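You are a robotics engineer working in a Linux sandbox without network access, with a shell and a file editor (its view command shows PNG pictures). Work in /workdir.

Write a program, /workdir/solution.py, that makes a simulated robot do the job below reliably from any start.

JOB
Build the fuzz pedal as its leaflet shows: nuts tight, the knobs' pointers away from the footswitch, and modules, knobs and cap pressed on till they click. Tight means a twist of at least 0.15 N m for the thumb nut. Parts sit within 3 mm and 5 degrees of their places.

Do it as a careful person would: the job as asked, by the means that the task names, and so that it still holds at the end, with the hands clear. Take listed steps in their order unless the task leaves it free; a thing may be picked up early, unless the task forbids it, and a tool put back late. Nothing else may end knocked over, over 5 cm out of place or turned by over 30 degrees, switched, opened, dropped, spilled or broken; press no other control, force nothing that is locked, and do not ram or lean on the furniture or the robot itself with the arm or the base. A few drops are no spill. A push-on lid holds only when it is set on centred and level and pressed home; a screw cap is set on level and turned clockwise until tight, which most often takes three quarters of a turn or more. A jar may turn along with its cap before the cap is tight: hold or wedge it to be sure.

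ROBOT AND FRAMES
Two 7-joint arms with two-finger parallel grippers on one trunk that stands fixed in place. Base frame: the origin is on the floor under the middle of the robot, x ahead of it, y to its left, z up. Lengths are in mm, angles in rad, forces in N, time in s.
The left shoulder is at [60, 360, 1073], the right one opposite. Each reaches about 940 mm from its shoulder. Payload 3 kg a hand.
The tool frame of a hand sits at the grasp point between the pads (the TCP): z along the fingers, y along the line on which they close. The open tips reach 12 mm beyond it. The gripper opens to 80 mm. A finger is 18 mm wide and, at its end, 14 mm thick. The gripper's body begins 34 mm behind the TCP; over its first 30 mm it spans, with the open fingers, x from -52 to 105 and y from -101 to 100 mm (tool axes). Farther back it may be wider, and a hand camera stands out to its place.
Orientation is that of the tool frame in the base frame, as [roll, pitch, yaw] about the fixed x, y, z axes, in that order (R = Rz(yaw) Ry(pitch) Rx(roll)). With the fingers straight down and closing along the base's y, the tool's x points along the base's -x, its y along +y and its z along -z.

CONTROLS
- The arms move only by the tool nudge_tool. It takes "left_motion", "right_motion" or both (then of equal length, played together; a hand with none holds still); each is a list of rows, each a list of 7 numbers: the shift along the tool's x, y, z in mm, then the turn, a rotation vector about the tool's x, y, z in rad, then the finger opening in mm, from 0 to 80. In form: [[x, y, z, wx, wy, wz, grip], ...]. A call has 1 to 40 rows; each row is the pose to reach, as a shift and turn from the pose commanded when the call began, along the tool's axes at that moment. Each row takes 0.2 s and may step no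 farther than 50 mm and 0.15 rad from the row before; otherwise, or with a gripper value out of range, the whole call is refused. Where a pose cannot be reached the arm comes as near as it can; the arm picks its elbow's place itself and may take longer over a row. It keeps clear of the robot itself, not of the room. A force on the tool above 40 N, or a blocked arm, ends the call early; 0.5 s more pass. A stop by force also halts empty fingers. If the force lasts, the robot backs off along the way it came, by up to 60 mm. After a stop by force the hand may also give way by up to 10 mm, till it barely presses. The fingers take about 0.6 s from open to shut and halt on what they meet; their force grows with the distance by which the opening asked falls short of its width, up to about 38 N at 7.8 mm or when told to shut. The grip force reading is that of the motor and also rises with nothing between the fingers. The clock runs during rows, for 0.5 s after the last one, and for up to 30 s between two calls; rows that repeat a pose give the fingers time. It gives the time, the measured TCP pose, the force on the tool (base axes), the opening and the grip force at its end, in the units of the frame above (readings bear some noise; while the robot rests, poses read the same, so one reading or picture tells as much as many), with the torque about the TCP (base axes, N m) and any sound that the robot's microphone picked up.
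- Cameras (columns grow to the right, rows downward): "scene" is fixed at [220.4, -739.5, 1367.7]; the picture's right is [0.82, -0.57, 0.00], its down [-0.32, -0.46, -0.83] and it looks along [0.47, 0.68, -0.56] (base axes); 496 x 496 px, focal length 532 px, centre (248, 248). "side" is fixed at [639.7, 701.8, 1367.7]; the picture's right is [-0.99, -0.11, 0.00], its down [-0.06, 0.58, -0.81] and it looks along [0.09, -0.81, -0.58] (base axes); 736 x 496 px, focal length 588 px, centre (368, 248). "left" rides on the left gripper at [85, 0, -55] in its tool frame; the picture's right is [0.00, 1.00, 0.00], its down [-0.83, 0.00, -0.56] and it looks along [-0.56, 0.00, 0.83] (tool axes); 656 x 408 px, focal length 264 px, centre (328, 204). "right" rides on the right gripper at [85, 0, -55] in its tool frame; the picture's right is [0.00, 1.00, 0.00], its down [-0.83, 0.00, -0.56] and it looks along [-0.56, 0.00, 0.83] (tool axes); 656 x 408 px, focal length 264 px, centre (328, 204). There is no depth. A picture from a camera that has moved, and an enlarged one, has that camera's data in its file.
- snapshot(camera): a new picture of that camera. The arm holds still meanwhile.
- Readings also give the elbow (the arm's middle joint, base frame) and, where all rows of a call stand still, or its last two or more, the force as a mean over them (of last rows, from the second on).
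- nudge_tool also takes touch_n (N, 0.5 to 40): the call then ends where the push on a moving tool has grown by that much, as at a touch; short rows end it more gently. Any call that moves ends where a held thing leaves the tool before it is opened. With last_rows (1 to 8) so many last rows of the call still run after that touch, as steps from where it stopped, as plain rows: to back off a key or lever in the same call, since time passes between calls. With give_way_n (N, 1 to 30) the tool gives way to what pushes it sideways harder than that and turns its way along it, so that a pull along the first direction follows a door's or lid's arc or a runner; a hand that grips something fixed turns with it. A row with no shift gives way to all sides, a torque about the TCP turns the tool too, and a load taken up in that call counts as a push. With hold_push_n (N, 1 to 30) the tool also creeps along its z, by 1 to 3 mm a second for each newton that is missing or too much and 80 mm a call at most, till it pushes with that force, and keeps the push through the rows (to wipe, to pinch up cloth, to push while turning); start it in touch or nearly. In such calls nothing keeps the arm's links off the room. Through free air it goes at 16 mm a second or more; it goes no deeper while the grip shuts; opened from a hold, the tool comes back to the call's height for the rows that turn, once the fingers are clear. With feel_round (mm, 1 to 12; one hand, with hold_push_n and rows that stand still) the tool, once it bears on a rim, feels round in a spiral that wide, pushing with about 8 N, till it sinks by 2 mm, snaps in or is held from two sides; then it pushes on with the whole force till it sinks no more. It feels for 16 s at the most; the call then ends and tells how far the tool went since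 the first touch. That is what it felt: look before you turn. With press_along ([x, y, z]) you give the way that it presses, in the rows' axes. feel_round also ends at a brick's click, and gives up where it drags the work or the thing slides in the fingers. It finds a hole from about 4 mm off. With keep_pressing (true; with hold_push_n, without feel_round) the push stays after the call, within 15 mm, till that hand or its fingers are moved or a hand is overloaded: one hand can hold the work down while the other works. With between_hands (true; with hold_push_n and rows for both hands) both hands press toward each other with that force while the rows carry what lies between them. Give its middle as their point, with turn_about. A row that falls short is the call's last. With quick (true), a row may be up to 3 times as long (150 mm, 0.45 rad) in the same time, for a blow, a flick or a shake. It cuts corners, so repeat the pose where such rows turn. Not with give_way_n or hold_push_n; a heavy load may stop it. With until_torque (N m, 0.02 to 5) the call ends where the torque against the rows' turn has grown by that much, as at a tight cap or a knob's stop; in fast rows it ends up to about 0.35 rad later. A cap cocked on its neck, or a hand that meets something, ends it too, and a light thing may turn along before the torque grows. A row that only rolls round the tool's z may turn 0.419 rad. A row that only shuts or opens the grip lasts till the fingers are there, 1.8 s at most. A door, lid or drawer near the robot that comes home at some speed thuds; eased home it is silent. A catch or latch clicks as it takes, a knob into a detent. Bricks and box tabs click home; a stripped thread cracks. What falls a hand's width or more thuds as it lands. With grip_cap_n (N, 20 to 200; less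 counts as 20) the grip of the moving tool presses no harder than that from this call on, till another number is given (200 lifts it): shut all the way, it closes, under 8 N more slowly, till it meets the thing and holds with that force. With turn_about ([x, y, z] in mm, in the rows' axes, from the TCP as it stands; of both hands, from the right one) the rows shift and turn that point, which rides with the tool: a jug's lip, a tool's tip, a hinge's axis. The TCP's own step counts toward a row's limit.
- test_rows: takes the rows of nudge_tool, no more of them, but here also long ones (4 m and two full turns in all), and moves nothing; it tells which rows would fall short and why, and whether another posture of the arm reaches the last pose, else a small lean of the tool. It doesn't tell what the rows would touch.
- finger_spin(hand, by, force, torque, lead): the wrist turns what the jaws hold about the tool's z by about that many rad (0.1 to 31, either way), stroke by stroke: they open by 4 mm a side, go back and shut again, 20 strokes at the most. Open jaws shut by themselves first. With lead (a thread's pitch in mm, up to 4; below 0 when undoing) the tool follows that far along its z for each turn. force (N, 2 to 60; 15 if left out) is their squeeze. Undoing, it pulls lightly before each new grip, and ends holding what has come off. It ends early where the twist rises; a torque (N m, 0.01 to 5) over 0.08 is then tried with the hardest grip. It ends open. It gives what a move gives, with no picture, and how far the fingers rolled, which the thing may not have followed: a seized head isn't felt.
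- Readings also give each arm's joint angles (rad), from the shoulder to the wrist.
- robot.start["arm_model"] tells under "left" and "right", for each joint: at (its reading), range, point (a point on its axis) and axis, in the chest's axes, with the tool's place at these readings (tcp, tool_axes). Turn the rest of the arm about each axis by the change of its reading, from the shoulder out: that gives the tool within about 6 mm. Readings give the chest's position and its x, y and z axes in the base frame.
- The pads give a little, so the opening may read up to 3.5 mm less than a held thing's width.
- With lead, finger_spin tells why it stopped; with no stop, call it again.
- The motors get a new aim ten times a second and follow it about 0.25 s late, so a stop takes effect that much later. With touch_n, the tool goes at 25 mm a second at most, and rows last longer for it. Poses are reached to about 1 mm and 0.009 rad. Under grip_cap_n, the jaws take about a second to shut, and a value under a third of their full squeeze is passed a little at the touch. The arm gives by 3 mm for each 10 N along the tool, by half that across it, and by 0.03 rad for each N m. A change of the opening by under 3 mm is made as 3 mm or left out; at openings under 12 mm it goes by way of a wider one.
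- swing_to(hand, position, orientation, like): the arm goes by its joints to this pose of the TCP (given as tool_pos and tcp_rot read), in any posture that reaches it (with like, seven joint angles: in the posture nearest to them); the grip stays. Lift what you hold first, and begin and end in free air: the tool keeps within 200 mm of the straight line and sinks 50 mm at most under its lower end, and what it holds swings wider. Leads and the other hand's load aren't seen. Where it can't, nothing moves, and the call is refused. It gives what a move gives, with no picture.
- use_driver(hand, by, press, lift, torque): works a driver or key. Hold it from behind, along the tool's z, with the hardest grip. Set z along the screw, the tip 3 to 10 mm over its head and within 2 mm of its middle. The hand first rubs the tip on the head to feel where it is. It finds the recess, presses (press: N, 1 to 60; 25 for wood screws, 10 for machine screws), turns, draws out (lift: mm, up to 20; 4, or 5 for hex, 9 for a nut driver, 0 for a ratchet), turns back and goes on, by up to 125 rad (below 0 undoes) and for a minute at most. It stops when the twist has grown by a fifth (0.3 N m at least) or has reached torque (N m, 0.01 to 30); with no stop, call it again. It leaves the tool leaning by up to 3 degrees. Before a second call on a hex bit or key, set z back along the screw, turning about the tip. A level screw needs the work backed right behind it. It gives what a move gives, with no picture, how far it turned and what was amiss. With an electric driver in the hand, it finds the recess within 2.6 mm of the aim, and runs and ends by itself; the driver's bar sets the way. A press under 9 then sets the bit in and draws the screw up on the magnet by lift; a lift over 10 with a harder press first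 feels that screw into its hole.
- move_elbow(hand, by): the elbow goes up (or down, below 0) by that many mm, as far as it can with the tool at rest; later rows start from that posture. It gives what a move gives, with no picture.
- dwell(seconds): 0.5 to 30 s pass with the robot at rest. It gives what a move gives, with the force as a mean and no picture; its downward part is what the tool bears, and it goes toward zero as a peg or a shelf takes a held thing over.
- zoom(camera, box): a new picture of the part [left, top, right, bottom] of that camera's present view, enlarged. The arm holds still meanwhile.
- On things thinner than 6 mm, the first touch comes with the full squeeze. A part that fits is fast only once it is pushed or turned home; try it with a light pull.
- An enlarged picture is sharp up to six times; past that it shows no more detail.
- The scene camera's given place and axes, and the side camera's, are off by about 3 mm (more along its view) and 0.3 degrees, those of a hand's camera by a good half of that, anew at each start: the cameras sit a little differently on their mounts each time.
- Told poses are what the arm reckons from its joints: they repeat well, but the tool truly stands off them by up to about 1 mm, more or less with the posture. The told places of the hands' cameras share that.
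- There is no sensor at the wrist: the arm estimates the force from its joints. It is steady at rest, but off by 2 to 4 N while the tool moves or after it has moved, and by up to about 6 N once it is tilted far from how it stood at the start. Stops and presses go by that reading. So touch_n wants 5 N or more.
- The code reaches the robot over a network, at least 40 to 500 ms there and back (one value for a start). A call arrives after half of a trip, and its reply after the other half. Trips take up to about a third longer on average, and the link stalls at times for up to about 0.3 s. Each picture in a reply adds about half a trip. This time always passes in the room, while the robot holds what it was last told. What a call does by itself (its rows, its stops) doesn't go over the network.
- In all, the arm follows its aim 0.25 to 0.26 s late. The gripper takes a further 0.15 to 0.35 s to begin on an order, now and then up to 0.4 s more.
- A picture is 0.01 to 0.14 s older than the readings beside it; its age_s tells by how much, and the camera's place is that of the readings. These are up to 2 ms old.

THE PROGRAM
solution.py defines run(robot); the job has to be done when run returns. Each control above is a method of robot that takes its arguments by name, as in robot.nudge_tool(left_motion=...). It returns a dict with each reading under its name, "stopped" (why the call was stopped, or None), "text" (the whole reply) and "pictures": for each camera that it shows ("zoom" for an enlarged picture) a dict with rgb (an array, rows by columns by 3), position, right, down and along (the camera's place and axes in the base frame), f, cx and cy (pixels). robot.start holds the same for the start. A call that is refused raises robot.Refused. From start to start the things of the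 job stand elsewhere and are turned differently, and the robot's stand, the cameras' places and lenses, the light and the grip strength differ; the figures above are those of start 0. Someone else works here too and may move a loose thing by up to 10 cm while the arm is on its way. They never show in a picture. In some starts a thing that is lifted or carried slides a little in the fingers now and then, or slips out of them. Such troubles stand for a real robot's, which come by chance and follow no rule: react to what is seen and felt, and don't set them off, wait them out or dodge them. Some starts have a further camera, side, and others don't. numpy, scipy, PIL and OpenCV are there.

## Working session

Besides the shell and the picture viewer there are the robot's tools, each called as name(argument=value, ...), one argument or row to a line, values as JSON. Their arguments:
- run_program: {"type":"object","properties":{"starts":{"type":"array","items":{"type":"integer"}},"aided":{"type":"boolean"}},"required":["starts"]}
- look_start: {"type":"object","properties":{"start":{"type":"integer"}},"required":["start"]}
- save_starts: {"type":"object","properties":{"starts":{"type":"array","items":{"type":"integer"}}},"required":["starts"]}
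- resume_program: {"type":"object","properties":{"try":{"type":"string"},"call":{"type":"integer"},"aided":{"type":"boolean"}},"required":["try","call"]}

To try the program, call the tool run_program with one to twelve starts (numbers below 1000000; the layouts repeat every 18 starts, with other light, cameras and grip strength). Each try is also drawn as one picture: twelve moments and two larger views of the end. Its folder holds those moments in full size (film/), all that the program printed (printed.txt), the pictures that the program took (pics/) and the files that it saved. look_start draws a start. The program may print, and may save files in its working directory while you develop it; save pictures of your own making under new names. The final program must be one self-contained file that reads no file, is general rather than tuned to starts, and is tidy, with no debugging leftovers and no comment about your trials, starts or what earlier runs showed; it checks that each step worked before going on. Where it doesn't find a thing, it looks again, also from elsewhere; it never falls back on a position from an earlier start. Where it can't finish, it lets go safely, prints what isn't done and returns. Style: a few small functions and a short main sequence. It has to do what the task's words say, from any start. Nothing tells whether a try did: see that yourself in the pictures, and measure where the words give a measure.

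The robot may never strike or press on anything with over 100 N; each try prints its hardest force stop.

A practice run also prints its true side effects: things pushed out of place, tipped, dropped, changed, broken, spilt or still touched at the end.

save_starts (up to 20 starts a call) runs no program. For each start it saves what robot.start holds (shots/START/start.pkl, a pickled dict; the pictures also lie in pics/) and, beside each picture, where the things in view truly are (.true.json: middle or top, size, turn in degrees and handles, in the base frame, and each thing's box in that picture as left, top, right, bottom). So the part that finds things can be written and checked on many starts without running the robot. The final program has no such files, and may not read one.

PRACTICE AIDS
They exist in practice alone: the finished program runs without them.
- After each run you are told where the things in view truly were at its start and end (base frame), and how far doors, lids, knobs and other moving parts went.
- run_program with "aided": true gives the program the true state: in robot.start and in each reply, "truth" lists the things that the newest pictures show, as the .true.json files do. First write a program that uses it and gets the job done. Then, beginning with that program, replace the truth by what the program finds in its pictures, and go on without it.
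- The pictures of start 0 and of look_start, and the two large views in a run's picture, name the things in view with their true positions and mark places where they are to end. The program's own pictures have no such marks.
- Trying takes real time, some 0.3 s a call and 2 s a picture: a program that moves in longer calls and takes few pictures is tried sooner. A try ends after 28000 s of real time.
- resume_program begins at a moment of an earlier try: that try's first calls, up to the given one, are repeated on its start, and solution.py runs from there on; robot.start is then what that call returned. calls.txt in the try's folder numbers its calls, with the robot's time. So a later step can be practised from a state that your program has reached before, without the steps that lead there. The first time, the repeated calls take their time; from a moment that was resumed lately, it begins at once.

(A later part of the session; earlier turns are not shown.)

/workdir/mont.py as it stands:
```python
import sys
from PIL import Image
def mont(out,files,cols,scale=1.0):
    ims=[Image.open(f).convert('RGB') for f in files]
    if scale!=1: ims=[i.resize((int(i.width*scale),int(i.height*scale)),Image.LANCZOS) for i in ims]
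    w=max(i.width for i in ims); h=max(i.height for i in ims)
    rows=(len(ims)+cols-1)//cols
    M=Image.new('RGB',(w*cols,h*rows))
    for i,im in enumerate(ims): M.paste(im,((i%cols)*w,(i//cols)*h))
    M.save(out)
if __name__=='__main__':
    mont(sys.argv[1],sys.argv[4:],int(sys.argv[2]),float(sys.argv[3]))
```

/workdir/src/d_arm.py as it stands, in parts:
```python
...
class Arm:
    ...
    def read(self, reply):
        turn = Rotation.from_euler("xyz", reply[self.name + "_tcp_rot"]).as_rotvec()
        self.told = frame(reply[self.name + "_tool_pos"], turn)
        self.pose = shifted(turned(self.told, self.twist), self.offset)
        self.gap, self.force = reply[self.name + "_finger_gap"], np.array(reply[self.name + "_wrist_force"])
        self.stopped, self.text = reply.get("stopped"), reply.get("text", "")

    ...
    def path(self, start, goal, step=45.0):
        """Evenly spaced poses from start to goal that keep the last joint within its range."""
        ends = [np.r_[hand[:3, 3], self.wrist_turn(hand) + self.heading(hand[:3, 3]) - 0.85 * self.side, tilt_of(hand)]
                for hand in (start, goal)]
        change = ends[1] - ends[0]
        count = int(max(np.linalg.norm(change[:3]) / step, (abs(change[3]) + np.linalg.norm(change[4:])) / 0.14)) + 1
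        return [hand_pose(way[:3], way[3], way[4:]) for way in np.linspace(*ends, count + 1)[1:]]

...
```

```bash
cd /workdir; cat src/e_find.py src/f_plan.py
```

```text
# ---------------------------------------------------------------- finding things

TABLE = 745.0


def mat_grey(view):
    """The colour of the mat, which is the least red of the large things in the middle of the table."""
    points = np.array([(x, y, TABLE) for x in range(590, 920, 10) for y in range(-250, 250, 10)])
    columns, rows = view.project(points[view.shows(points)]).astype(int).T
    colours = cv2.blur(view.rgb, (5, 5))[rows, columns].astype(float)
    warmth = colours[:, 0] / (colours[:, 2] + 1)
    return colours[np.abs(warmth - np.percentile(warmth, 35)) < 0.15].mean(axis=0)


def find_mat(views):
    cells = np.stack(np.meshgrid(np.arange(500, 1000, 2), np.arange(-640, 640, 2), TABLE), axis=-1)[:, :, 0]
    votes = sum(cv2.remap(view.colours(0.6)["grey"] - np.float32(0.25), view.project(cells).astype(np.float32),
                          None, cv2.INTER_NEAREST) for view in views)
    sums = cv2.blur(votes, (173, 368), borderType=cv2.BORDER_CONSTANT)
    guess = level(cells[np.unravel_index(sums.argmax(), sums.shape)])
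    pose, _ = fit(SHAPES["mat"], guess, views, [20, 20, 10, 0.002, 0.002, 0.03], reach=8)
    return Part("mat", level(pose[:3, 3], yaw_of(pose)))


def colour_spots(kind, view, known, height, count):
    """The places in a view where a part's colour is densest, leaving out the known parts."""
    shape, grain = SHAPES[kind], (view.eye[2] - height) / view.f
    mask, size = view.colours(grain)[MAIN_COLOUR[kind]].astype(np.float32), int(shape.radius / grain)
    for part in known:
        for solid in part.shape.bodies:
            outline = cv2.convexHull(view.project(apply(part.pose, solid.corners)).astype(np.int32))
            cv2.fillConvexPoly(mask, outline, 0)
            cv2.polylines(mask, [outline], True, 0, int(6 / grain))
    density, spots = cv2.blur(cv2.blur(mask, (size, size)), (size, size)), []
    while len(spots) < count and density.max() > 0.12:
        pixel = np.array(np.unravel_index(density.argmax(), density.shape))[::-1]
        cv2.circle(density, pixel, int(1.3 * size), 0, -1)
        place = view.ground(pixel, height + shape.middle[2])
        if 540 < place[0] < 980 and abs(place[1]) < 570 and view.shows(place[None])[0]:
            spots.append(place)
    return spots


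def locate(kind, view, middle, span, relief):
    """Looks for a part that rests on the relief within span of a point; gives a rating and its pose."""
    shape = SHAPES[kind]
    ground = np.median(relief.under(middle + shape.filling - shape.middle))
    place = view.ground(view.project(middle), ground + shape.middle[2]) - shape.middle[2] * UP
    search = Search(shape, view, place + shape.middle[2] * UP, span)
    rating, pose = search.best(resting(shape, rest, place) for rest in RESTS[kind])
    uneven = is_uneven(shape, pose, relief)
    if uneven:
        rating, pose = search.climb(rating, pose)
    pose, match = fit(shape, pose, [view], spread_on(uneven), max(2.0, shape.radius / 20))
    return rating + match - 0.25 * uneven, pose


def is_uneven(shape, pose, relief):
    points = apply(pose, shape.filling)
    return np.ptp(relief.under(points, 3)) > 1


def spread_on(uneven):
    return [4, 4, 4, 0.1, 0.1, 0.2] if uneven else [4, 4, 1, 0.007, 0.007, 0.2]


def find_parts(kind, count, views, mat, known):
    """The likeliest parts of a kind in the views, other than the known ones, each with its rating."""
    shape, relief, options, found = SHAPES[kind], Relief(mat, known), [], []
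    for view in views:
        for spot in colour_spots(kind, view, known, mat.pose[2, 3], count + (1 if shape.radius > 20 else 4)):
            if spot[1] * np.sign(view.eye[1]) > -120:
                options.append(locate(kind, view, spot, max(10, 0.45 * shape.radius), relief))
    for rating, pose in sorted(options, key=lambda option: 0.2 * lean_of(option[1]) - option[0]):
        part = Part(kind, pose)
        if all(np.linalg.norm(part.middle - other.middle) > 1.3 * shape.radius for _, other in found):
            found.append((rating, part))
    return found


# ---------------------------------------------------------------- planning

Grasp = namedtuple("Grasp", "pose width cost straight")
Plan = namedtuple("Plan", "cost arm grasp goal")

# Where a part is taken: a point of it, the directions of closing with the width there and whether
# they leave room in the pedal, and how far the fingertips may pass the point.
MODULE_GRIP = ((0, 0, 9.5), [(90, 16, True), (0, 12.1, False)], (1.5,))
GRIPS = {"case": ((-58.4, 0, 33), [(0, 3.2, True)], (6,)),
         "battery": ((-1, 0, 13), [(90, 26.4, True)], (3,)),
         "board": ((*SWITCH, 15), [(90, 18, True), (0, 18, False)], (2,)),
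         "red": MODULE_GRIP, "yellow": MODULE_GRIP,
         "lid": ((2, 0, 14), [(0, 10, True), (90, 40, True)], (7, 4)),
         "nut": ((0, 0, 8.5), [(angle, 24.2, True) for angle in range(0, 180, 30)], (5, 1)),
         "knob": ((0, 0, 8.25), [(angle, 18.8, True) for angle in range(0, 180, 15)], (4, 0.5)),
         "cap": ((0, 0, 6.6), [(angle, 24.1, True) for angle in range(0, 180, 15)], (3, -0.5))}
TILTS = (0, 0.15, -0.15, 0.3, -0.3, 0.42, -0.42, 0.55, -0.55)
STEEPEST = 1.0
HALF_TURN, OVERTURN = level((0, 0, 0), np.pi), frame((0, 0, 19), (0, np.pi, 0))
MODULE_TWINS = [UPRIGHT, HALF_TURN, OVERTURN, HALF_TURN @ OVERTURN]
TWINS = {"red": MODULE_TWINS, "yellow": MODULE_TWINS, "nut": spins(12), "cap": spins(12)}


def grasps(part):
    """Poses of the hand on a part, in the part's frame."""
    point, closings, bites = GRIPS[part.kind]
    for angle, width, roomy in closings:
        for half in spins(2):
            square = hand_pose(point, np.radians(angle - 90)) @ half
            quarter = max(range(4), key=lambda i: -(part.pose @ square @ frame(turn=(0, i * np.pi / 2, 0)))[2, 2])
            for tilt in TILTS:
                for rank, bite in enumerate(bites):
                    pose = square @ frame(turn=(0, quarter * np.pi / 2 + tilt, 0)) @ frame((0, 0, bite - TIP))
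                    yield Grasp(pose, width, 0.3 * rank + 0.5 * abs(tilt), roomy and (not tilt or part.kind == "lid"))


def has_room(hand, gap, finger_relief, palm_relief):
    return (finger_relief.clearance(apply(hand, finger_points(gap)), 2) > 0.9
            and palm_relief.clearance(apply(hand, PALM), 6) > 3)


def picks(bench, part):
    """The ways to take a part up from where it lies, the easiest first."""
    others, everything, found = bench.relief(part), bench.relief(), []
    for grasp in grasps(part):
        hand = part.pose @ grasp.pose
        for arm in bench.arms:
            effort = arm.effort(hand)
            if effort < 1.2 and has_room(hand, grasp.width + 8, others, everything):
                turn = np.linalg.norm(turn_of(inverse(arm.pose) @ hand))
                change = 0.1 * min(turn, 1) if arm is bench.active else 0.15
                tight = not has_room(hand, grasp.width + 18, others, everything)
                found.append(Plan(effort + grasp.cost + change + 0.3 * tight, arm, grasp, None))
    return sorted(found, key=lambda plan: plan.cost)


def plan_direct(bench, part, seat):
    """The best way to bring a part to a pose with a single grasp, if there is one."""
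    found, relief = [], bench.relief(part)
    for plan in picks(bench, part):
        for twin in TWINS.get(part.kind, [UPRIGHT]) if plan.grasp.straight else ():
            hand = seat @ twin @ plan.grasp.pose
            effort, turn = plan.arm.effort(hand), plan.arm.wrist_turn(hand)
            if effort < 0.8 and relief.clearance(apply(hand, PALM), 2) > 2:
                swing = abs(turn - plan.arm.wrist_turn(part.pose @ plan.grasp.pose))
                found.append(plan._replace(cost=plan.cost + effort + 0.03 * swing, goal=seat @ twin))
    return min(found, key=lambda plan: plan.cost, default=None)


def free_spots(bench, part, relief):
    """Places on the bare mat with room for a part and the fingers round it, the nearest first."""
    room = int(min(part.shape.radius + 14, 46))
    grid = np.stack(np.meshgrid(np.arange(-152, 153, 12), np.arange(-348, 349, 12), 0), axis=-1).reshape(-1, 3)
    spots = apply(bench.mat.pose, grid)
    spots = spots[relief.under(spots, room) < spots[:, 2] + 1]
    return sorted(spots, key=lambda spot: np.linalg.norm(spot - part.middle) + max(0, spot[0] - 720))


def set_down_pose(part, grasp, spot, yaw):
    """The part as nearly upright on a spot as the hand can put it, with the hand at a yaw."""
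    pose = level((0, 0, 0), yaw - yaw_of(frame(turn=-tilt_of(grasp)) @ grasp @ DOWN))
    tilt = tilt_of(pose @ grasp)
    return resting(part.shape, turned(pose, unit(tilt) * min(0, STEEPEST - np.linalg.norm(tilt))), spot)


def plan_aside(bench, part):
    """The best way to stand a part upright on a free spot within easy reach, if there is one."""
    relief, reserved = bench.relief(part), bench.relief(part, also=bench.route)
    spots, options = free_spots(bench, part, reserved), []
    for plan in picks(bench, part):
        for twin in TWINS.get(part.kind, [UPRIGHT])[::2][:2]:
            tilt = np.linalg.norm(tilt_of(twin @ plan.grasp.pose))
            if tilt < STEEPEST + (0.5 if part.kind == "knob" else 0.3):
                options.append((plan.cost + 2 * max(0, tilt - STEEPEST), plan, twin, tilt))
    for _, plan, twin, tilt in sorted(options, key=lambda option: option[0])[:16]:
        arm, grasp = plan.arm, twin @ plan.grasp.pose
        if tilt > 0.65 and grasp[2, 0] < 0:
            continue
        turn = arm.wrist_turn(part.pose @ plan.grasp.pose)
        for spot in spots:
            found = []
            for yaw in arm.heading(spot) + np.pi + np.arange(1 if tilt > 0.65 else 12) * np.pi / 6:
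                pose = set_down_pose(part, grasp, spot, yaw)
                hand, points = pose @ grasp, apply(pose, part.shape.filling)
                effort = arm.effort(hand) + arm.effort(hand_pose(hand[:3, 3], yaw)) * 10
                if (effort < tilt + 1.6 and np.abs(reserved.under(points, 5) - spot[2]).max() < 1
                        and has_room(hand, plan.grasp.width + 8, relief, relief)):
                    found.append(plan._replace(cost=effort + 0.2 * abs(arm.wrist_turn(hand) - turn), goal=pose @ twin))
            if found:
                return min(found, key=lambda plan: plan.cost)
    return None


def route_to(case, goal):
    """Copies of the case along its way to a goal."""
    turn = turn_of(inverse(case.pose) @ goal)
    return [Part("case", shifted(case.pose @ frame(turn=share * turn), share * (goal - case.pose)[:3, 3]))
            for share in np.linspace(0, 1, 6)]


def in_the_way(bench, route):
    swept = Relief(bench.mat, route)
    return [part for part in bench.loose() if
            swept.under(apply(part.pose, part.shape.filling), 10).max() > bench.mat.pose[2, 3] + 20]


def plan_route(bench):
    """The way of the case to where both hands reach all of it from above, with the least to clear."""
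    case = bench.first("case")
    routes = [route_to(case, level((x, y, case.pose[2, 3]))) for x in (690, 675) for y in (0, 12, -12, 24, -24)]
    return min(routes, key=lambda route: sum(part.shape.radius + 20 for part in in_the_way(bench, route)))
```

```bash
cd /workdir; cat src/g_bench.py src/h_job.py hooks.py lib.py solution.py; ls cp runs
```

```text
# ---------------------------------------------------------------- moving things

class Bench:
    """The two arms and what is known of the things on the table."""

    def __init__(self, robot):
        self.arms = [Arm(robot, "left"), Arm(robot, "right")]
        self.mat, self.parts, self.route, self.active = None, [], [], None

    def first(self, kind):
        return next(part for part in self.parts if part.kind == kind)

    def loose(self):
        return [part for part in self.parts if not part.mounted]

    def relief(self, without=None, also=()):
        return Relief(self.mat, [part for part in [*self.parts, *also] if part is not without])

    def shift_pedal(self, member, pose):
        change = pose @ inverse(member.pose)
        for part in self.parts:
            if part.mounted:
                part.pose = change @ part.pose

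    def screen(self, view, part):
        """The view, with everything but one part as things that may hide it."""
        view = copy(view)
        view.screens = view.screens + [(other.shape, other.pose) for other in self.parts if other is not part]
        return view

    def overview(self, arm):
        """A sharp picture of the hand's half of the table from straight above."""
        arm.opening = 80.0
        arm.go(shifted(arm.pose, max(0, 950 - arm.pose[2, 3]) * UP))
        arm.go(hand_pose((640, 240 * arm.side, 1060), np.pi, (0, -0.6, 0)))
        if self.mat is None:
            arm.calibrate()
        whole = arm.picture()
        boxes = [(left, top, left + 246, top + 153) for top in (27, 180) for left in (82, 328)]
        tiles = [arm.picture(box) for box in boxes]
        evened = [tile.rgb * (whole.rgb[top:bottom, left:right].mean(axis=(0, 1)) / tile.rgb.mean(axis=(0, 1)))
                  for tile, (left, top, right, bottom) in zip(tiles, boxes)]
        rgb = np.vstack([np.hstack(evened[:2]), np.hstack(evened[2:])]).clip(0, 255).astype(np.uint8)
        view = View(rgb, tiles[0].f, tiles[0].centre, whole.pose, arm.grey, whole.screens)
        arm.grey = view.grey = mat_grey(view)
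        return view

    def survey(self):
        """Finds the pedal and all loose parts anew."""
        views = [self.overview(arm) for arm in sorted(self.arms, key=lambda arm: arm is not self.active)]
        self.active, self.mat = None, self.mat or find_mat(views)
        self.parts = [part for part in self.parts if part.mounted]
        for kind in dict.fromkeys(KIT):
            missing = KIT.count(kind) - sum(part.kind == kind for part in self.parts)
            if missing:
                self.parts += [part for _, part in find_parts(kind, missing, views, self.mat, self.parts)[:missing]]
        self.first("case").mounted = True

    def engage(self, arm):
        """Makes room for one arm by drawing the other back."""
        if arm is not self.active:
            self.park(next(other for other in self.arms if other is not arm))
            self.active = arm

    def park(self, arm):
        arm.go(shifted(arm.pose, max(0, 900 - arm.pose[2, 3]) * UP))
        arm.go(hand_pose((540, 430 * arm.side, 1000), -1.2 * arm.side))

    def travel(self, arm, goal):
        """Goes up, across and down to a pose, no higher than the things on the way call for."""
        self.engage(arm)
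        points = [PALM, finger_points(max(arm.opening, arm.gap))]
        points = np.vstack(points + ([apply(arm.hold, arm.held.shape.filling)] if arm.held else []))
        relief = self.relief(arm.held)
        needed = max(pose[2, 3] + 8 - relief.clearance(apply(pose, points), 8)
                     for pose in [arm.pose] + arm.path(arm.pose, goal, 10))
        if arm.pose[2, 3] < needed:
            arm.go(shifted(arm.pose, (needed - arm.pose[2, 3]) * UP), 15 if arm.held else 30)
        arm.go(shifted(goal, max(0, needed - goal[2, 3]) * UP))

    def look(self, arm, part):
        """Finds a part near where it was, from the hand's present place; gives the picture."""
        view = self.screen(arm.close_up(apply(part.pose, part.shape.corners), 12), part)
        rating, pose = locate(part.kind, view, part.middle, 12, self.relief(part))
        if rating < 1.0:
            raise Trouble(f"the {part.kind} is not where it was")
        part.pose = pose
        return view

    def approach(self, part, planner):
        """Brings a hand over a part and plans anew with what it sees there."""
        plan = planner()
        for _ in range(3):
            arm = plan.arm
            arm.opening = plan.grasp.width + 8
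            self.travel(arm, shifted(part.pose @ plan.grasp.pose, 65 * UP))
            view = self.look(arm, part)
            plan = planner()
            if plan.arm is arm and np.linalg.norm(turn_of(inverse(arm.pose) @ part.pose @ plan.grasp.pose)) < 0.5:
                return plan, view
        raise Trouble(f"no steady way to take the {part.kind}")

    def take(self, part, planner):
        """Grips a part; gives the plan that goes with the grip."""
        plan, high = self.approach(part, planner)
        arm, grasp = plan.arm, plan.grasp
        arm.opening = grasp.width + 8
        self.travel(arm, shifted(part.pose @ grasp.pose, 45 * UP))
        arm.go(shifted(part.pose @ grasp.pose, 20 * UP), 8, touch_n=10)
        low = self.screen(arm.close_up(apply(part.pose, part.shape.corners), 6), part)
        spread = spread_on(is_uneven(part.shape, part.pose, self.relief(part)))
        part.pose, match = fit(part.shape, part.pose, [high, low], spread, 1.5)
        arm.go(shifted(part.pose @ grasp.pose, 12 * UP), 4, touch_n=8)
        arm.go(part.pose @ grasp.pose, 3, touch_n=8)
        arm.grip(0)
        if not -4 < arm.gap - grasp.width < 2:
            raise Trouble(f"the fingers missed the {part.kind}")
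        arm.held, arm.hold = part, inverse(arm.pose) @ part.pose
        return plan

    def release(self, arm, by=8.0):
        if arm.held:
            arm.held.pose, arm.held = arm.pose @ arm.hold, None
        arm.grip(min(80, arm.gap + by))
        arm.move(shifted(arm.pose, 25 * UP), 8)

    def set_aside(self, part):
        plan = self.take(part, lambda: required(plan_aside(self, part), part))
        arm, hand = plan.arm, plan.goal @ inverse(plan.arm.hold)
        self.travel(arm, shifted(hand, 20 * UP))
        arm.move(shifted(hand, 15 * UP), 20)
        arm.move(shifted(hand, 3 * UP), 3, touch_n=8) and arm.move(hand, 1, touch_n=6)
        self.release(arm)
        part.pose = resting(part.shape, level((0, 0, 0), yaw_of(part.pose)), np.r_[part.middle[:2], self.mat.pose[2, 3]])


def required(plan, part):
    if plan is None:
        raise Trouble(f"no way to take the {part.kind}")
    return plan


# ---------------------------------------------------------------- the job

# For each part: what it sits on, its places there, and how far over a place it begins to engage.
SEATS = {"battery": ("case", [(-29.75, 38, 6)], 8),
         "board": ("case", [(0, 0, 12)], 7),
         "red": ("board", [(*SOCKETS["red"], 1.8)], 5),
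         "yellow": ("board", [(*SOCKETS["yellow"], 1.8)], 5),
         "lid": ("case", [(0, 0, 39)], 17),
         "nut": ("case", [(*stud, 42) for stud in STUDS], 14),
         "knob": ("board", [(*shaft, 33) for shaft in SHAFTS], 11),
         "cap": ("board", [(*SWITCH, 36)], 8)}


def see_held(bench, arm, view=None):
    """Measures how the part sits in the fingers."""
    part = arm.held
    part.pose = arm.pose @ arm.hold
    view = view or arm.close_up(apply(part.pose, part.shape.corners), 5)
    part.pose, match = fit(part.shape, arm.pose @ arm.hold, [view], [0.7, 0.7, 0.7, 0.01, 0.03, 0.03], 2.0, arm.pose[:3, :3])
    arm.hold = inverse(arm.pose) @ part.pose
    return match


def see_seat(bench, arm, owner, seat, margin):
    part = arm.held
    part.pose = arm.pose @ arm.hold
    view = arm.close_up(apply(owner.pose @ seat, part.shape.corners), margin)
    pose, match = fit(owner.shape, owner.pose, [bench.screen(view, owner)], [1, 1, 0.5, 0.003, 0.003, 0.01], 2.0)
    bench.shift_pedal(owner, pose)
    return match


def find_pedal(bench, arm):
    anchor = bench.first("lid") if bench.first("lid").mounted else bench.first("case")
    if arm.held:
        arm.held.pose = arm.pose @ arm.hold
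    view = bench.screen(arm.close_up(apply(anchor.pose, anchor.shape.corners), 10), anchor)
    _, pose = Search(anchor.shape, view, anchor.middle, 14).best(turned(anchor.pose, yaw * UP) for yaw in np.arange(-3, 4) * 0.03)
    pose, match = fit(anchor.shape, pose, [view], [3, 3, 1.5, 0.005, 0.005, 0.05], 3.5)
    bench.shift_pedal(anchor, pose)
    return match


def line_up(bench, kind, place):
    owner_kind, _, entry = SEATS[kind]
    owner = bench.first(owner_kind)
    part = next(part for part in bench.loose() if part.kind == kind)
    while plan_direct(bench, part, owner.pose @ level(place)) is None:
        bench.set_aside(part)
    plan = bench.take(part, lambda: required(plan_direct(bench, part, owner.pose @ level(place)), part))
    arm, seat = plan.arm, inverse(owner.pose) @ plan.goal
    see_held(bench, arm)

    def hand(height):
        return shifted(owner.pose @ seat @ inverse(arm.hold), height * UP)

    bench.travel(arm, hand(max(entry + 12, 50 - place[2] - 12 * (owner_kind == "board"))))
    see_held(bench, arm)
    find_pedal(bench, arm)
    see_seat(bench, arm, owner, seat, 30)
    arm.go(hand(arm.pose[2, 3] - hand(0)[2, 3]))
    arm.go(hand(entry + 6), 4, touch_n=8)
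    see_seat(bench, arm, owner, seat, 20)
    arm.go(hand(entry + 2), 2, touch_n=8)
    return arm, part, owner, hand
# development only: logging, overlays, checkpoints
import os
from PIL import Image
np.set_printoptions(precision=2, suppress=True, linewidth=200)
CALLS=[0]; NOW=[0.0]; PIC=[0]; LAST={}
class Spy:
    def __init__(s,r): s.r=r; s.start=r.start; s.Refused=r.Refused
    def __getattr__(s,n):
        f=getattr(s.r,n)
        def g(**k):
            CALLS[0]+=1; out=f(**k); NOW[0]=out.get('time_s',NOW[0]); LAST['r']=out; return out
        return g
def ptxt(p): return f'{p[:3,3]} yaw {np.degrees(yaw_of(p)):.1f} lean {np.degrees(lean_of(p)):.1f}'
def extra(text): return ' | '.join(l for l in text.split('\n') if l and not l.startswith(('time_s','left_','right_','chest','left joints allow','right joints allow')))
def say(*a): print(f'[{CALLS[0]} {NOW[0]:.0f}s]',*a,file=open('log.txt','a'))
_play=Arm.play
def play(s,poses,**k):
    _play(s,poses,**k); g=poses[-1]
    say('   ',s.name[0],len(poses),s.pose[:3,3],'e',s.pose[:3,3]-g[:3,3],(turn_of(s.pose@inverse(g))*1000).round(),'F',s.force,'g',s.opening,s.gap,k or '',extra(s.text)[:260])
Arm.play=play
def overlay(view,shape,pose,k=1.0):
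    im=cv2.resize(view.rgb,None,fx=k,fy=k,interpolation=cv2.INTER_CUBIC)
    _,px,n,sharp=view.contours(shape,pose,4/view.scale(apply(pose,shape.middle)))
    for p,s in zip(px,sharp): cv2.circle(im,tuple(int(round(x)) for x in ((p+0.5)*k-0.5)*16),12,(0,255,255) if s else (255,0,255),-1,cv2.LINE_AA,4)
    return im
_fit=fit
def fit(shape,pose,views,*a,**k):
    out,m=_fit(shape,pose,views,*a,**k)
    if views[-1].rgb.shape[1]<=656:
        name=next((n for n,s in SHAPES.items() if s is shape),'fingers'); PIC[0]+=1; os.makedirs('o',exist_ok=True)
        Image.fromarray(overlay(views[-1],shape,out)).save(f'o/{CALLS[0]:04d}_{name}_{PIC[0]%10}.jpg',quality=88)
        say('  fit',name,len(views),f'm {m:.2f}',ptxt(out),'d',apply(out,shape.middle)-apply(pose,shape.middle),np.degrees(turn_of(out@inverse(pose))))
    return out,m
Bench.fit_hook=None
_survey=Bench.survey
def survey(s,*a,**k):
    _survey(s,*a,**k); say('SURVEY mat',ptxt(s.mat.pose))
    for p in s.parts: say('  ',p.kind,p.middle,f'yaw {np.degrees(yaw_of(p.pose)):.1f} lean {np.degrees(lean_of(p.pose)):.1f}')
Bench.survey=survey
def checkpoint(b,tag):
    st=dict(calls=CALLS[0],mat=b.mat.pose,parts=[{k:v for k,v in p.__dict__.items() if k!='shape'} for p in b.parts],route=[p.pose for p in b.route],active=b.active and b.active.name,
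            more={k:v for k,v in b.__dict__.items() if k not in('arms','mat','parts','route','active','robot')},
            arms=[{k:(b.parts.index(v) if k=='held' and v else v) for k,v in a.__dict__.items() if k!='robot'} for a in b.arms])
    os.makedirs('/workdir/cp',exist_ok=True); a=b.arms[0]
    pickle.dump(st,open(f'/workdir/cp/{tag}_{CALLS[0]}_{NOW[0]:.1f}.pkl','wb')); say('CHECKPOINT',tag)
def restore(robot):
    t=robot.start.get('time_s',0)
    if not t: return None
    fs=sorted(glob.glob(f'/workdir/cp/*_{t:.1f}.pkl'),key=os.path.getmtime); st=pickle.load(open(fs[-1],'rb')); CALLS[0]=st['calls']; NOW[0]=t
    b=Bench.__new__(Bench); b.__dict__.update(st['more']); b.robot=robot; b.mat=Part('mat',st['mat']); b.parts=[]
    for d in st['parts']: p=Part(d['kind'],d['pose']); p.__dict__.update(d); b.parts.append(p)
    b.route=[Part('case',p) for p in st['route']]; b.arms=[]
    for d in st['arms']:
        a=Arm.__new__(Arm); a.__dict__.update(d); a.robot=robot; a.held=None if d['held'] is None else b.parts[d['held']]; b.arms.append(a)
    b.active=next((a for a in b.arms if a.name==st['active']),None); say('RESTORED',fs[-1]); return b
def truth_now(robot,*names):
    for t in LAST['r'].get('truth',[]) or []:
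        if any(n in t['name'] for n in names): say('   truth',t['name'],t['centre'],t['yaw'],t.get('tilt'),t.get('foot_top_z'))
import glob,pickle,sys,time
for _f in sorted(glob.glob('/workdir/src/[a-h]_*.py')): exec(compile(open(_f).read(),_f,'exec'))
np.set_printoptions(precision=2, suppress=True, linewidth=170)
exec(open('/workdir/lib.py').read()); exec(open('/workdir/hooks.py').read())
def run(robot):
    robot=Spy(robot); b=restore(robot); L,R=b.arms
    for kind,by in (('battery',3.2),('board',4)):
        arm,part,owner,hand=line_up(b,kind,SEATS[kind][1][0])
        arm.move(hand(-.5),1,touch_n=6); say('LEFT',arm.pose[:3,3]-hand(0)[:3,3])
        b.release(arm,by); arm.go(shifted(arm.pose,40*UP)); part.mounted=True
        find_pedal(b,arm); v=b.screen(arm.close_up(apply(part.pose,part.shape.corners),8),part)
        part.pose,m=fit(part.shape,part.pose,[v],[2,2,1,.03,.03,.05]); say('REL',ptxt(inverse(owner.pose)@part.pose))
        checkpoint(b,kind)
cp:
cleared_57_100.0.pkl
dragged_71_122.9.pkl

runs:
002_start0
003_start0
004_start0
005_start0
006_start0
007_start0
007_start6
007_start7
008_start26
009_start18
009_start19
009_start20
009_start21
009_start22
009_start23
009_start24
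009_start25
009_start26
010_start27
010_start28
010_start29
010_start30
010_start31
010_start32
010_start33
010_start34
010_start35
011_start2
012_start2
```

```bash
cd /workdir; ls runs/012_start2; cat runs/012_start2/printed.txt | tail -20; tail -5 runs/011_start2/calls.txt; cat runs/011_start2/log.txt | tail -40; ls start0/pics
```

```text
calls.txt
film
film.png
pics
printed.txt
solution.py
Traceback (most recent call last):
  File "solution.py", line 3, in run
    robot=Spy(robot); b=restore(robot); L,R=b.arms
                        ~~~~~~~^^^^^^^
  File "<string>", line 49, in restore
IndexError: list index out of range
67 118.1 s nudge_tool
68 119.6 s nudge_tool
69 121.5 s nudge_tool
70 122.9 s nudge_tool
71 123.1 s zoom
000_left.json
000_left.png
000_right.json
000_right.png
000_scene.json
000_scene.png
000_side.json
000_side.pngcat: runs/011_start2/log.txt: No such file or directory
```

View /workdir/start0/pics/000_side.png

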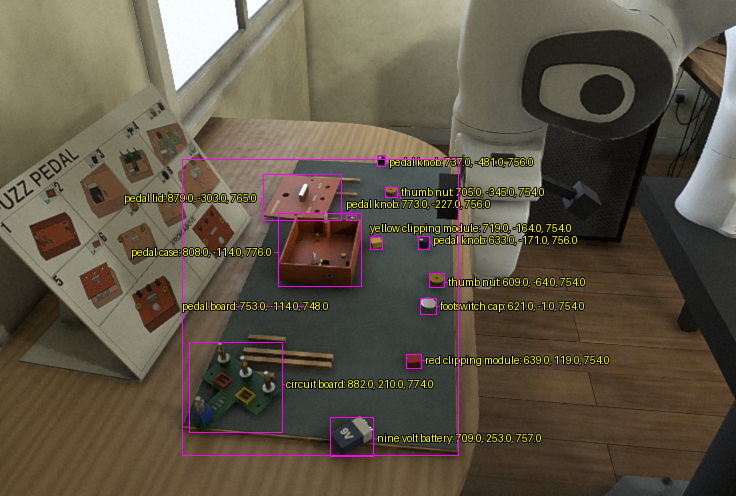

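```bash
cd /workdir; python - <<'E'
s=open('hooks.py').read()
s=s.replace("""fs=sorted(glob.glob(f'/workdir/cp/*_{t:.1f}.pkl'),key=os.path.getmtime);""","""fs=sorted([f for f in glob.glob('/workdir/cp/*.pkl') if -0.15<t-float(f.rsplit('_',1)[1][:-4])<1.5],key=os.path.getmtime);""")
open('hooks.py','w').write(s)
E
cat runs/011_start2/printed.txt | tail -30 | cut -c1-220
```

```text
[44 80s]   fit nut 1 m 0.81 [621.24 -60.84 746.46] yaw 17.4 lean 0.1 d [-0.94  0.45 -1.95] [ 0.06 -0.04  2.43]
[45 82s]     r 3 [620.24 -60.79 806.93] e [-0.98  0.07 -0.03] [-1.  4. -6.] F [-0.1 -0.2 -1.7] g 32.2 32.0  
[46 84s]     r 6 [621.44 -61.09 782.13] e [ 0.22 -0.23  0.17] [ 3. -5.  3.] F [-0.2  0.1  0. ] g 32.2 32.0 {'touch_n': 10} 
[47 84s]   fit nut 2 m 0.82 [621.64 -60.91 747.19] yaw 18.3 lean 0.3 d [ 0.38 -0.08  0.72] [ 0.04 -0.2   0.87]
[48 85s]     r 4 [621.87 -60.94 774.26] e [ 0.3   0.   -0.42] [-0. -1. -2.] F [-1.  -0.4  0.1] g 32.2 32.0 {'touch_n': 8} 
[49 87s]     r 6 [621.17 -61.04 762.56] e [-0.4  -0.1  -0.12] [-0. -1. -2.] F [-0.6  0.   0.9] g 32.2 32.0 {'touch_n': 8} 
[50 89s]     r 2 [621.07 -60.94 762.56] e [-0.1  0.1  0. ] [-3.  5.  6.] F [-0.1  0.1  0. ] g 0.0 24.0  
[51 90s]     r 3 [621.57 -60.74 772.06] e [0.5  0.2  0.26] [ 0.  2. -0.] F [-0.9 -0.1 -0.9] g 0.0 24.0  
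[52 92s]     r 5 [602.17 -87.04 783.66] e [-0.   -0.22 -0.12] [-3. -5. -0.] F [-0.2 -1.5 -0.4] g 0.0 24.0  
[53 93s]     r 3 [601.67 -86.14 778.16] e [-0.5   0.68 -0.62] [3. 7. 2.] F [-0.2 -1.5  1.1] g 0.0 24.0  
[54 95s]     r 6 [602.57 -87.44 767.16] e [ 0.4  -0.62  0.38] [ 1. -3. -5.] F [ 0.4 -1.8  0.5] g 0.0 24.0 {'touch_n': 8} 
[55 97s]     r 6 [602.17 -86.44 764.26] e [-0.    0.38  0.48] [ 0. -4.  4.] F [ 0.9 -1.3  0.1] g 0.0 24.0 {'touch_n': 6} 
[56 98s]     r 2 [602.17 -86.44 764.36] e [0.  0.  0.1] [ 0.  0. -0.] F [ 0.8 -1.3  0.4] g 32.0 32.0  
[57 100s]     r 6 [601.77 -86.14 789.06] e [-0.4  0.3 -0.3] [ 0.  0. -0.] F [ 0.3 -1.1  0.9] g 32.0 32.0  
[57 100s] CHECKPOINT cleared
[58 101s]     r 3 [602.57 -86.44 807.26] e [ 0.8  -0.3  -0.52] [ 0.  0. -0.] F [ 1.  -0.2 -0.4] g 11.2 11.0  
[59 104s]     r 10 [751.27 -15.24 852.76] e [ 0.15 -0.17  0.19] [-1. -1. -1.] F [-0.2 -0.9  0.6] g 11.2 11.0  
[60 104s]   fit case 1 m 0.69 [806.45 -17.13 746.88] yaw -0.0 lean 0.1 d [-0.89 -2.12 -1.53] [-0.1   0.01 -0.04]
[61 106s]     r 3 [748.11 -17.44 830.58] e [ 0.05 -0.42 -0.31] [-1.  1.  1.] F [ 0.  -0.7  1.3] g 11.2 11.0  
[62 108s]     r 6 [747.51 -16.74 805.98] e [-0.55  0.28  0.09] [-1.  1.  1.] F [ 0.  -0.6 -0.1] g 11.2 11.0 {'touch_n': 10} 
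[63 108s]   fit case 2 m 0.63 [806.48 -17.14 746.7 ] yaw -0.0 lean 0.1 d [ 0.03 -0.01 -0.18] [ 0.01 -0.02  0.02]
[64 110s]     r 5 [747.81 -17.07 797.84] e [-0.27 -0.02  0.14] [-1.  1.  1.] F [-1.2 -0.3  0.7] g 11.2 11.0 {'touch_n': 8} 
[65 113s]     r 7 [748.61 -16.97 785.54] e [ 0.53  0.08 -0.16] [ 3.  3. -4.] F [-0.3 -0.2  1.7] g 11.2 11.0 {'touch_n': 8} 
[66 114s]     r 2 [748.61 -16.97 785.74] e [0.  0.  0.2] [-0.  0.  3.] F [-0.6 -0.5  2.1] g 0.0 3.4  
[67 118s]     r 17 [632.21   0.13 786.84] e [ 0.08  0.04 -0.67] [-2. -1. -3.] F [1.3 0.  0.2] g 0.0 3.4  
[68 120s]     r 2 [632.21   0.53 787.44] e [0.  0.4 0.6] [-0. -1. -0.] F [-0.3 -0.4  0.3] g 11.4 11.3  
[69 122s]     r 6 [631.91   0.43 812.34] e [-0.3 -0.1 -0.1] [0. 1. 0.] F [ 0.6 -0.2 -0.4] g 11.4 11.3  
[70 123s]     r 4 [632.41   0.03 872.64] e [ 0.5 -0.4  0.3] [ 0. -0. -0.] F [-0.9 -1.  -0.8] g 11.4 11.3  
[71 123s]   fit case 1 m 0.68 [689.37  -0.64 746.64] yaw -0.4 lean 0.2 d [-0.54 -0.08 -1.77] [-0.16 -0.05 -0.36]
[71 123s] CHECKPOINT dragged
```

resume_program(
  try="011_start2",
  call=71,
)

```text
start 2: the program ran to its end; ended at 200 s after 51 calls; force stops 0; side effects: none; picture: runs/013_start2/film.png
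truly, at the start (base frame, mm): nine volt battery middle [641.0, 305.0, 757.0], turned 154.0 degrees; circuit board middle [788.0, 346.0, 770.0], turned 110.0 degrees; pedal lid middle [823.0, -259.0, 767.0], turned -90.0 degrees; red clipping module middle [635.0, 156.0, 754.0], turned -32.0 degrees; yellow clipping module middle [751.0, 203.0, 754.0], turned 68.0 degrees; thumb nut middle [684.0, -250.0, 754.0], turned 94.0 degrees; thumb nut middle [620.0, -59.0, 754.0], turned 123.0 degrees; pedal knob middle [610.0, -124.0, 756.0], turned -173.0 degrees; pedal knob middle [719.0, -140.0, 756.0], turned 162.0 degrees; pedal knob middle [734.0, -379.0, 756.0], turned -146.0 degrees; footswitch cap middle [612.0, -351.0, 754.0], turned -56.0 degrees; pedal board middle [753.0, -14.0, 748.0], turned -90.0 degrees; pedal case middle [808.0, -14.0, 776.0], turned -90.0 degrees
truly, at the end (base frame, mm): nine volt battery middle [661.0, 40.0, 763.0], turned -91.0 degrees; circuit board middle [686.0, 4.0, 787.0], turned -88.0 degrees; pedal lid middle [823.0, -259.0, 767.0], turned -90.0 degrees; red clipping module middle [635.0, 156.0, 754.0], turned -32.0 degrees; yellow clipping module middle [751.0, 203.0, 754.0], turned 68.0 degrees; thumb nut middle [684.0, -250.0, 754.0], turned 94.0 degrees; thumb nut middle [601.0, -84.0, 754.0], turned 101.0 degrees; pedal knob middle [610.0, -124.0, 756.0], turned -173.0 degrees; pedal knob middle [719.0, -140.0, 756.0], turned 162.0 degrees; pedal knob middle [734.0, -379.0, 756.0], turned -146.0 degrees; footswitch cap middle [612.0, -351.0, 754.0], turned -56.0 degrees; pedal case middle [690.0, 3.0, 776.0], turned -91.0 degrees; pedal board middle [753.0, -14.0, 748.0], turned -90.0 degrees; pedal leaflet middle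 [1084.0, 33.0, 873.0], turned -96.0 degrees
```

```bash
cd /workdir; cut -c1-260 runs/013_start2/log.txt; ls runs/013_start2/o
```

```text
[71 123s] RESTORED /workdir/cp/dragged_71_122.9.pkl
[72 124s]     r 3 [632.24   0.75 899.98] e [-0.1   0.5  -0.02] [-0. -1. -0.] F [ 0.  -0.8  0.7] g 11.4 11.3  
[73 128s]     r 13 [ 539.34 -430.95  998.48] e [-0.66 -0.95 -1.52] [0. 3. 3.] F [ 1.1 -0.3 -0.6] g 11.4 11.3  
[74 130s]     l 8 [641.79 304.07 834.91] e [-1.09 -0.55 -0.23] [-0. -1. -3.] F [-1.   0.2  0.7] g 34.4 34.0  
[75 130s]   fit battery 1 m 0.92 [644.14 306.97 747.17] yaw -115.8 lean 0.1 d [ 0.14  0.05 -1.24] [ 0.13 -0.02  4.22]
[76 132s]     l 3 [644.71 308.04 814.05] e [ 0.14  0.22 -0.12] [ 5.  3. -1.] F [0.  0.6 0.2] g 34.4 34.0  
[77 134s]     l 6 [644.61 307.84 789.35] e [0.04 0.02 0.18] [-4.  0. -1.] F [-1.5 -1.2 -0.1] g 34.4 34.0 {'touch_n': 10} 
[78 134s]   fit battery 2 m 0.92 [644.09 307.21 747.52] yaw -115.6 lean 0.2 d [-0.04  0.23  0.35] [0.03 0.07 0.15]
[79 136s]     l 4 [644.76 308.22 781.84] e [0.21 0.17 0.32] [2. 1. 7.] F [-1.6 -1.6 -0.6] g 34.4 34.0 {'touch_n': 8} 
[80 138s]     l 7 [644.06 307.72 769.34] e [-0.49 -0.33 -0.18] [ 2. -0. -2.] F [ 0.5 -1.1  1.1] g 34.4 34.0 {'touch_n': 8} 
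[81 139s]     l 2 [644.16 307.32 769.64] e [ 0.1 -0.4  0.3] [-7. -1. -1.] F [ 0.  -1.1  0.5] g 0.0 25.2  
[82 139s]   fit battery 1 m 0.74 [644.83 307.13 747.46] yaw -117.7 lean 1.0 d [ 0.78 -0.34 -0.02] [ 0.24  0.9  -2.01]
[83 142s]     l 7 [644.57 307.89 831.9 ] e [ 0.3   0.4  -0.67] [ 2. -1.  0.] F [ 0.2 -0.5  0.5] g 0.0 25.2  
[84 146s]     l 17 [658.97  35.89 833.  ] e [-0.78 -0.67  0.43] [-4. -8. -0.] F [ 0.5 -1.5 -1.5] g 0.0 25.2  
[85 146s]   fit battery 1 m 0.91 [658.27  36.92 810.5 ] yaw 1.5 lean 1.3 d [ 0.18  0.85 -0.41] [ 0.34 -0.88  1.86]
[86 146s]   fit case 1 m 0.46 [687.46   4.88 744.98] yaw 0.0 lean 0.3 d [ 1.1  -1.28 -1.66] [ 0.04 -0.27  0.37]
[87 146s]   fit case 1 m 0.39 [687.8    4.64 744.81] yaw -0.1 lean 0.4 d [ 0.32 -0.23 -0.17] [-0.02 -0.04 -0.11]
[88 148s]     l 3 [657.82  41.06 832.93] e [-0.02  0.16 -0.1 ] [2. 7. 2.] F [ 0.1 -2.2 -0.4] g 0.0 25.2  
[89 152s]     l 14 [657.92  41.06 787.73] e [0.08 0.16 0.68] [ 4. -2.  2.] F [ 1.7 -0.4  0.5] g 0.0 25.2 {'touch_n': 8} 
[90 152s]   fit case 1 m 0.44 [687.98   4.4  744.52] yaw 0.3 lean 0.4 d [ 0.2  -0.25 -0.28] [0.01 0.04 0.39]
[91 154s]     l 5 [657.78  40.74 782.11] e [-0.02  0.29 -0.68] [ 3. -3. -4.] F [1.6 1.1 0.1] g 0.0 25.2 {'touch_n': 8} 
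[92 156s]     l 12 [658.28  40.34 775.61] e [ 0.48 -0.11  3.32] [ 2.  6. -6.] F [ 0.3 -0.3  0.6] g 0.0 25.2 {'touch_n': 6} stopped in row 11 (left hand): the force on the tool changed by as much as was asked; the commanded pose now lies on the row's line, as f
[92 156s] LEFT [ 0.48 -0.11  2.82]
[93 158s]     l 2 [658.28  40.34 775.61] e [0. 0. 0.] [0. 0. 2.] F [-0.1 -0.9 -0.5] g 28.4 28.2  
[94 160s]     l 6 [658.18  40.54 800.11] e [-0.1  0.2 -0.5] [-0. -0. -2.] F [-1.  -0.7  0.3] g 28.4 28.2  
[95 161s]     l 3 [657.78  40.54 840.61] e [-0.4  0.   0.5] [0. 0. 2.] F [-1.5 -1.2  0.2] g 28.4 28.2  
[96 161s]   fit case 1 m 0.61 [687.64   5.04 746.64] yaw -0.9 lean 0.3 d [-0.3   0.55  2.12] [0.18 0.07 0.48]
[97 161s]   fit battery 1 m 0.81 [659.49  42.59 754.93] yaw 0.1 lean 7.5 d [-0.48 -0.93 -0.68] [ 0.31 -7.57  1.38]
[97 161s] REL [-28.73  37.09   8.38] yaw 1.1 lean 7.2
[97 161s] CHECKPOINT battery
[98 164s]     l 10 [826.26 358.63 838.48] e [ 0.83 -0.    0.16] [ 2. -4.  0.] F [ 0.3 -2.3 -0.4] g 26 25.2  
[99 164s]   fit board 1 m 0.75 [785.62 347.48 747.03] yaw -160.1 lean 0.2 d [-0.53 -0.7   3.48] [ 2.05 -0.13 -0.13]
[100 167s]     l 3 [820.07 359.32 817.67] e [-0.29 -0.68  0.53] [-1.  3. -2.] F [-1.  -1.9 -0.9] g 26 25.2  
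[101 169s]     l 6 [820.07 360.62 791.67] e [-0.29  0.62 -0.47] [-1.  3. -2.] F [0.  0.4 0.1] g 26 25.2 {'touch_n': 10} 
[102 169s]   fit board 2 m 0.75 [785.52 347.52 747.09] yaw -160.1 lean 0.1 d [-0.07  0.04  0.05] [-0.01  0.07  0.  ]
[103 172s]     l 5 [820.99 359.68 784.38] e [ 0.7  -0.36  0.23] [-3. -4. -0.] F [ 1.  -0.1 -0.7] g 26 25.2 {'touch_n': 8} 
[104 174s]     l 7 [819.89 360.08 772.48] e [-0.4   0.04  0.33] [-3. -4. -0.] F [ 0.6  0.6 -0.4] g 26 25.2 {'touch_n': 8} 
[105 175s]     l 2 [819.89 359.98 772.58] e [ 0.  -0.1  0.1] [9. 3. 0.] F [ 1.5 -0.4  0.1] g 0.0 17.3  
[106 175s]   fit board 1 m 0.77 [784.85 348.8  747.03] yaw -159.2 lean 0.2 d [-0.5   1.1   0.58] [-0.3   0.06  0.88]
[107 178s]     l 7 [820.22 360.48 835.47] e [ 0.5   0.2  -0.23] [ 1. -2. -0.] F [ 0.3 -1.1 -0.3] g 0.0 17.2  
[108 182s]     l 20 [689.72  88.98 837.27] e [-0.22  0.16  1.62] [-6.  5.  6.] F [ 1.2 -1.4 -0.5] g 0.0 17.2  
[109 185s]     l 8 [650.82   7.08 834.97] e [-0.03 -0.25 -0.73] [ 4. -2.  0.] F [ 0.  -0.8 -1.1] g 0.0 17.2  
[110 185s]   fit board 1 m 0.77 [688.95   5.06 810.63] yaw -1.1 lean 0.5 d [-0.01 -0.14  0.07] [ 0.07  0.07 -0.17]
[111 185s]   fit case 1 m 0.29 [690.33   2.59 745.74] yaw 2.3 lean 0.3 d [ 0.7  -0.13 -0.9 ] [-0.21  0.51 -0.2 ]
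[112 185s]   fit case 1 m 0.34 [690.28   2.48 745.33] yaw 2.2 lean 0.4 d [-0.01 -0.12 -0.42] [ 0.02  0.07 -0.12]
[113 188s]     l 3 [653.36   3.66 836.3 ] e [-0.43  0.74  0.9 ] [ 1.  1. -5.] F [ 0.3 -0.3 -1. ] g 0.0 17.2  
[114 191s]     l 13 [653.76   2.26 794.6 ] e [-0.03 -0.66 -0.76] [ 1.  1. -5.] F [0.4 0.  0.7] g 0.0 17.2 {'touch_n': 8} 
[115 191s]   fit case 1 m 0.25 [690.27   2.74 745.19] yaw 2.1 lean 0.3 d [-0.05  0.24 -0.14] [ 0.03 -0.07 -0.05]
[116 193s]     l 4 [653.74   3.44 791.99] e [0.   0.24 0.8 ] [-3. -8.  6.] F [ 1.  -0.4  0.8] g 0.0 17.2 {'touch_n': 8} 
[117 194s]     l 13 [654.04   3.54 791.59] e [0.3  0.34 9.9 ] [-0. -3.  8.] F [1.  0.2 1.8] g 0.0 17.2 {'touch_n': 6} stopped in row 4 (left hand): the force on the tool changed by as much as was asked; the commanded pose now lies on the row's line, as far alo
[117 194s] LEFT [0.3  0.34 9.4 ]
[118 196s]     l 2 [654.04   3.64 791.59] e [0.  0.1 0. ] [ 0. -0. -0.] F [0.9 0.3 0.9] g 21.2 21.2  
[119 198s]     l 6 [654.04   3.34 815.59] e [ 0.  -0.3 -1. ] [ 1. -2. -0.] F [0.  0.3 0.1] g 21.2 21.2  
[120 199s]     l 3 [654.14   3.34 856.29] e [0.1 0.  0.7] [-2. -0.  0.] F [ 0.5 -0.2 -0.1] g 21.2 21.2  
[121 199s]   fit case 1 m 0.31 [692.03   0.76 744.57] yaw -2.5 lean 0.2 d [-0.56  0.08 -0.62] [ 0.06 -0.08  0.49]
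[122 199s]   fit board 1 m 0.19 [692.32   1.34 765.82] yaw -1.8 lean 0.8 d [-0.2  -0.3  -0.29] [ 0.82 -0.05  0.27]
[122 199s] REL [ 0.19  0.59 21.25] yaw 0.7 lean 0.8
[122 199s] CHECKPOINT board
0075_battery_1.jpg
0078_battery_2.jpg
0082_battery_3.jpg
0085_battery_4.jpg
0086_case_5.jpg
0087_case_6.jpg
0090_case_7.jpg
0096_case_8.jpg
0097_battery_9.jpg
0099_board_0.jpg
0102_board_1.jpg
0106_board_2.jpg
0110_board_3.jpg
0111_case_4.jpg
0112_case_5.jpg
0115_case_6.jpg
0121_case_7.jpg
0122_board_8.jpg
```

View /workdir/runs/013_start2/film.png

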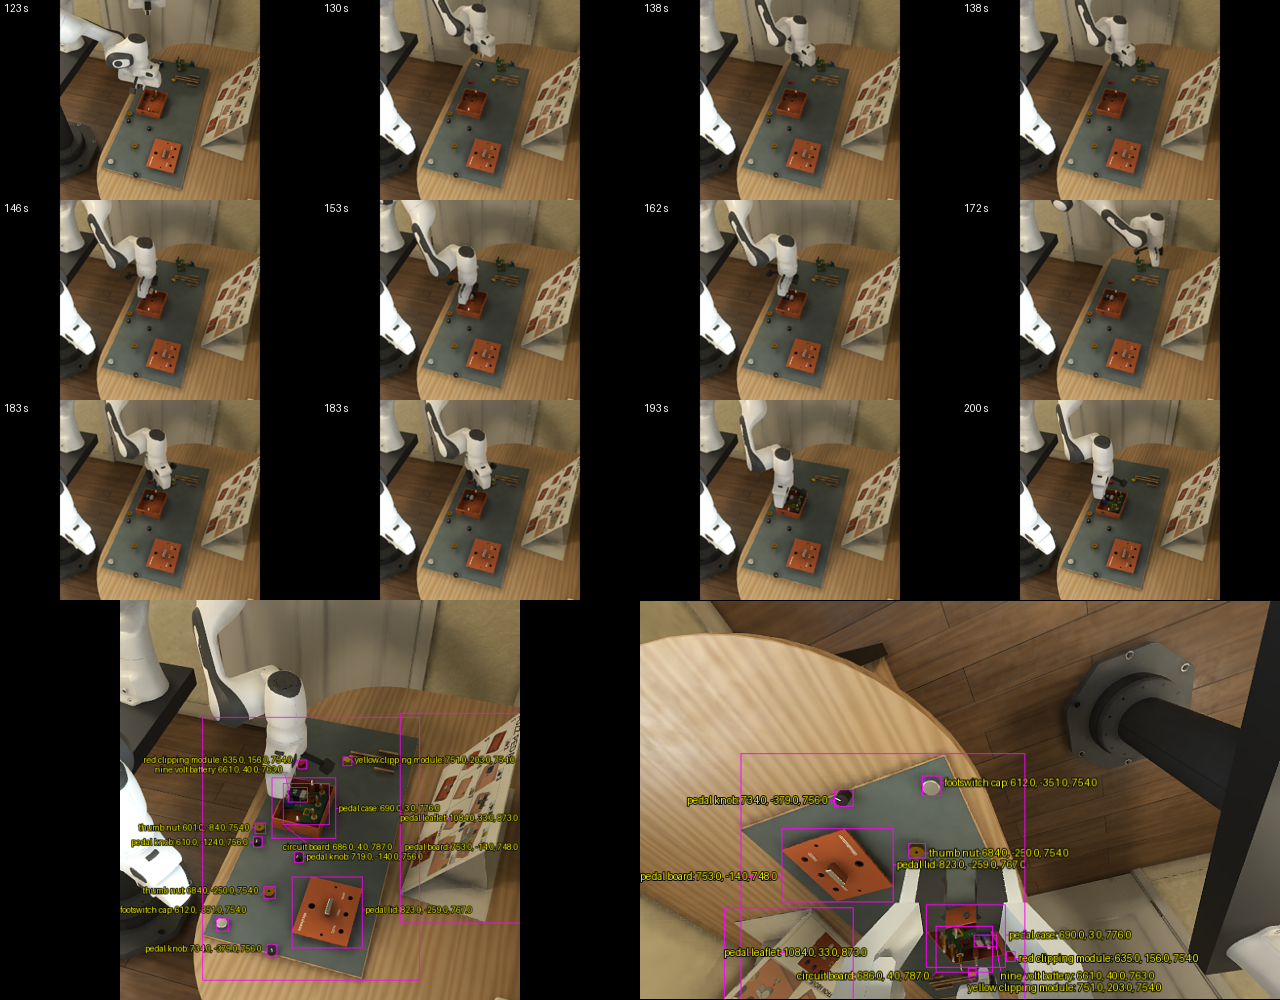

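```bash
cd /workdir; O=runs/013_start2/o; python mont.py v/m.jpg 2 1.0 $O/0082* $O/0085* $O/0086* $O/0090* $O/0096* $O/0097*; python mont.py v/m2.jpg 2 1.0 $O/0110* $O/0111* $O/0112* $O/0115* $O/0121* $O/0122*
```

```text
(no output)
```

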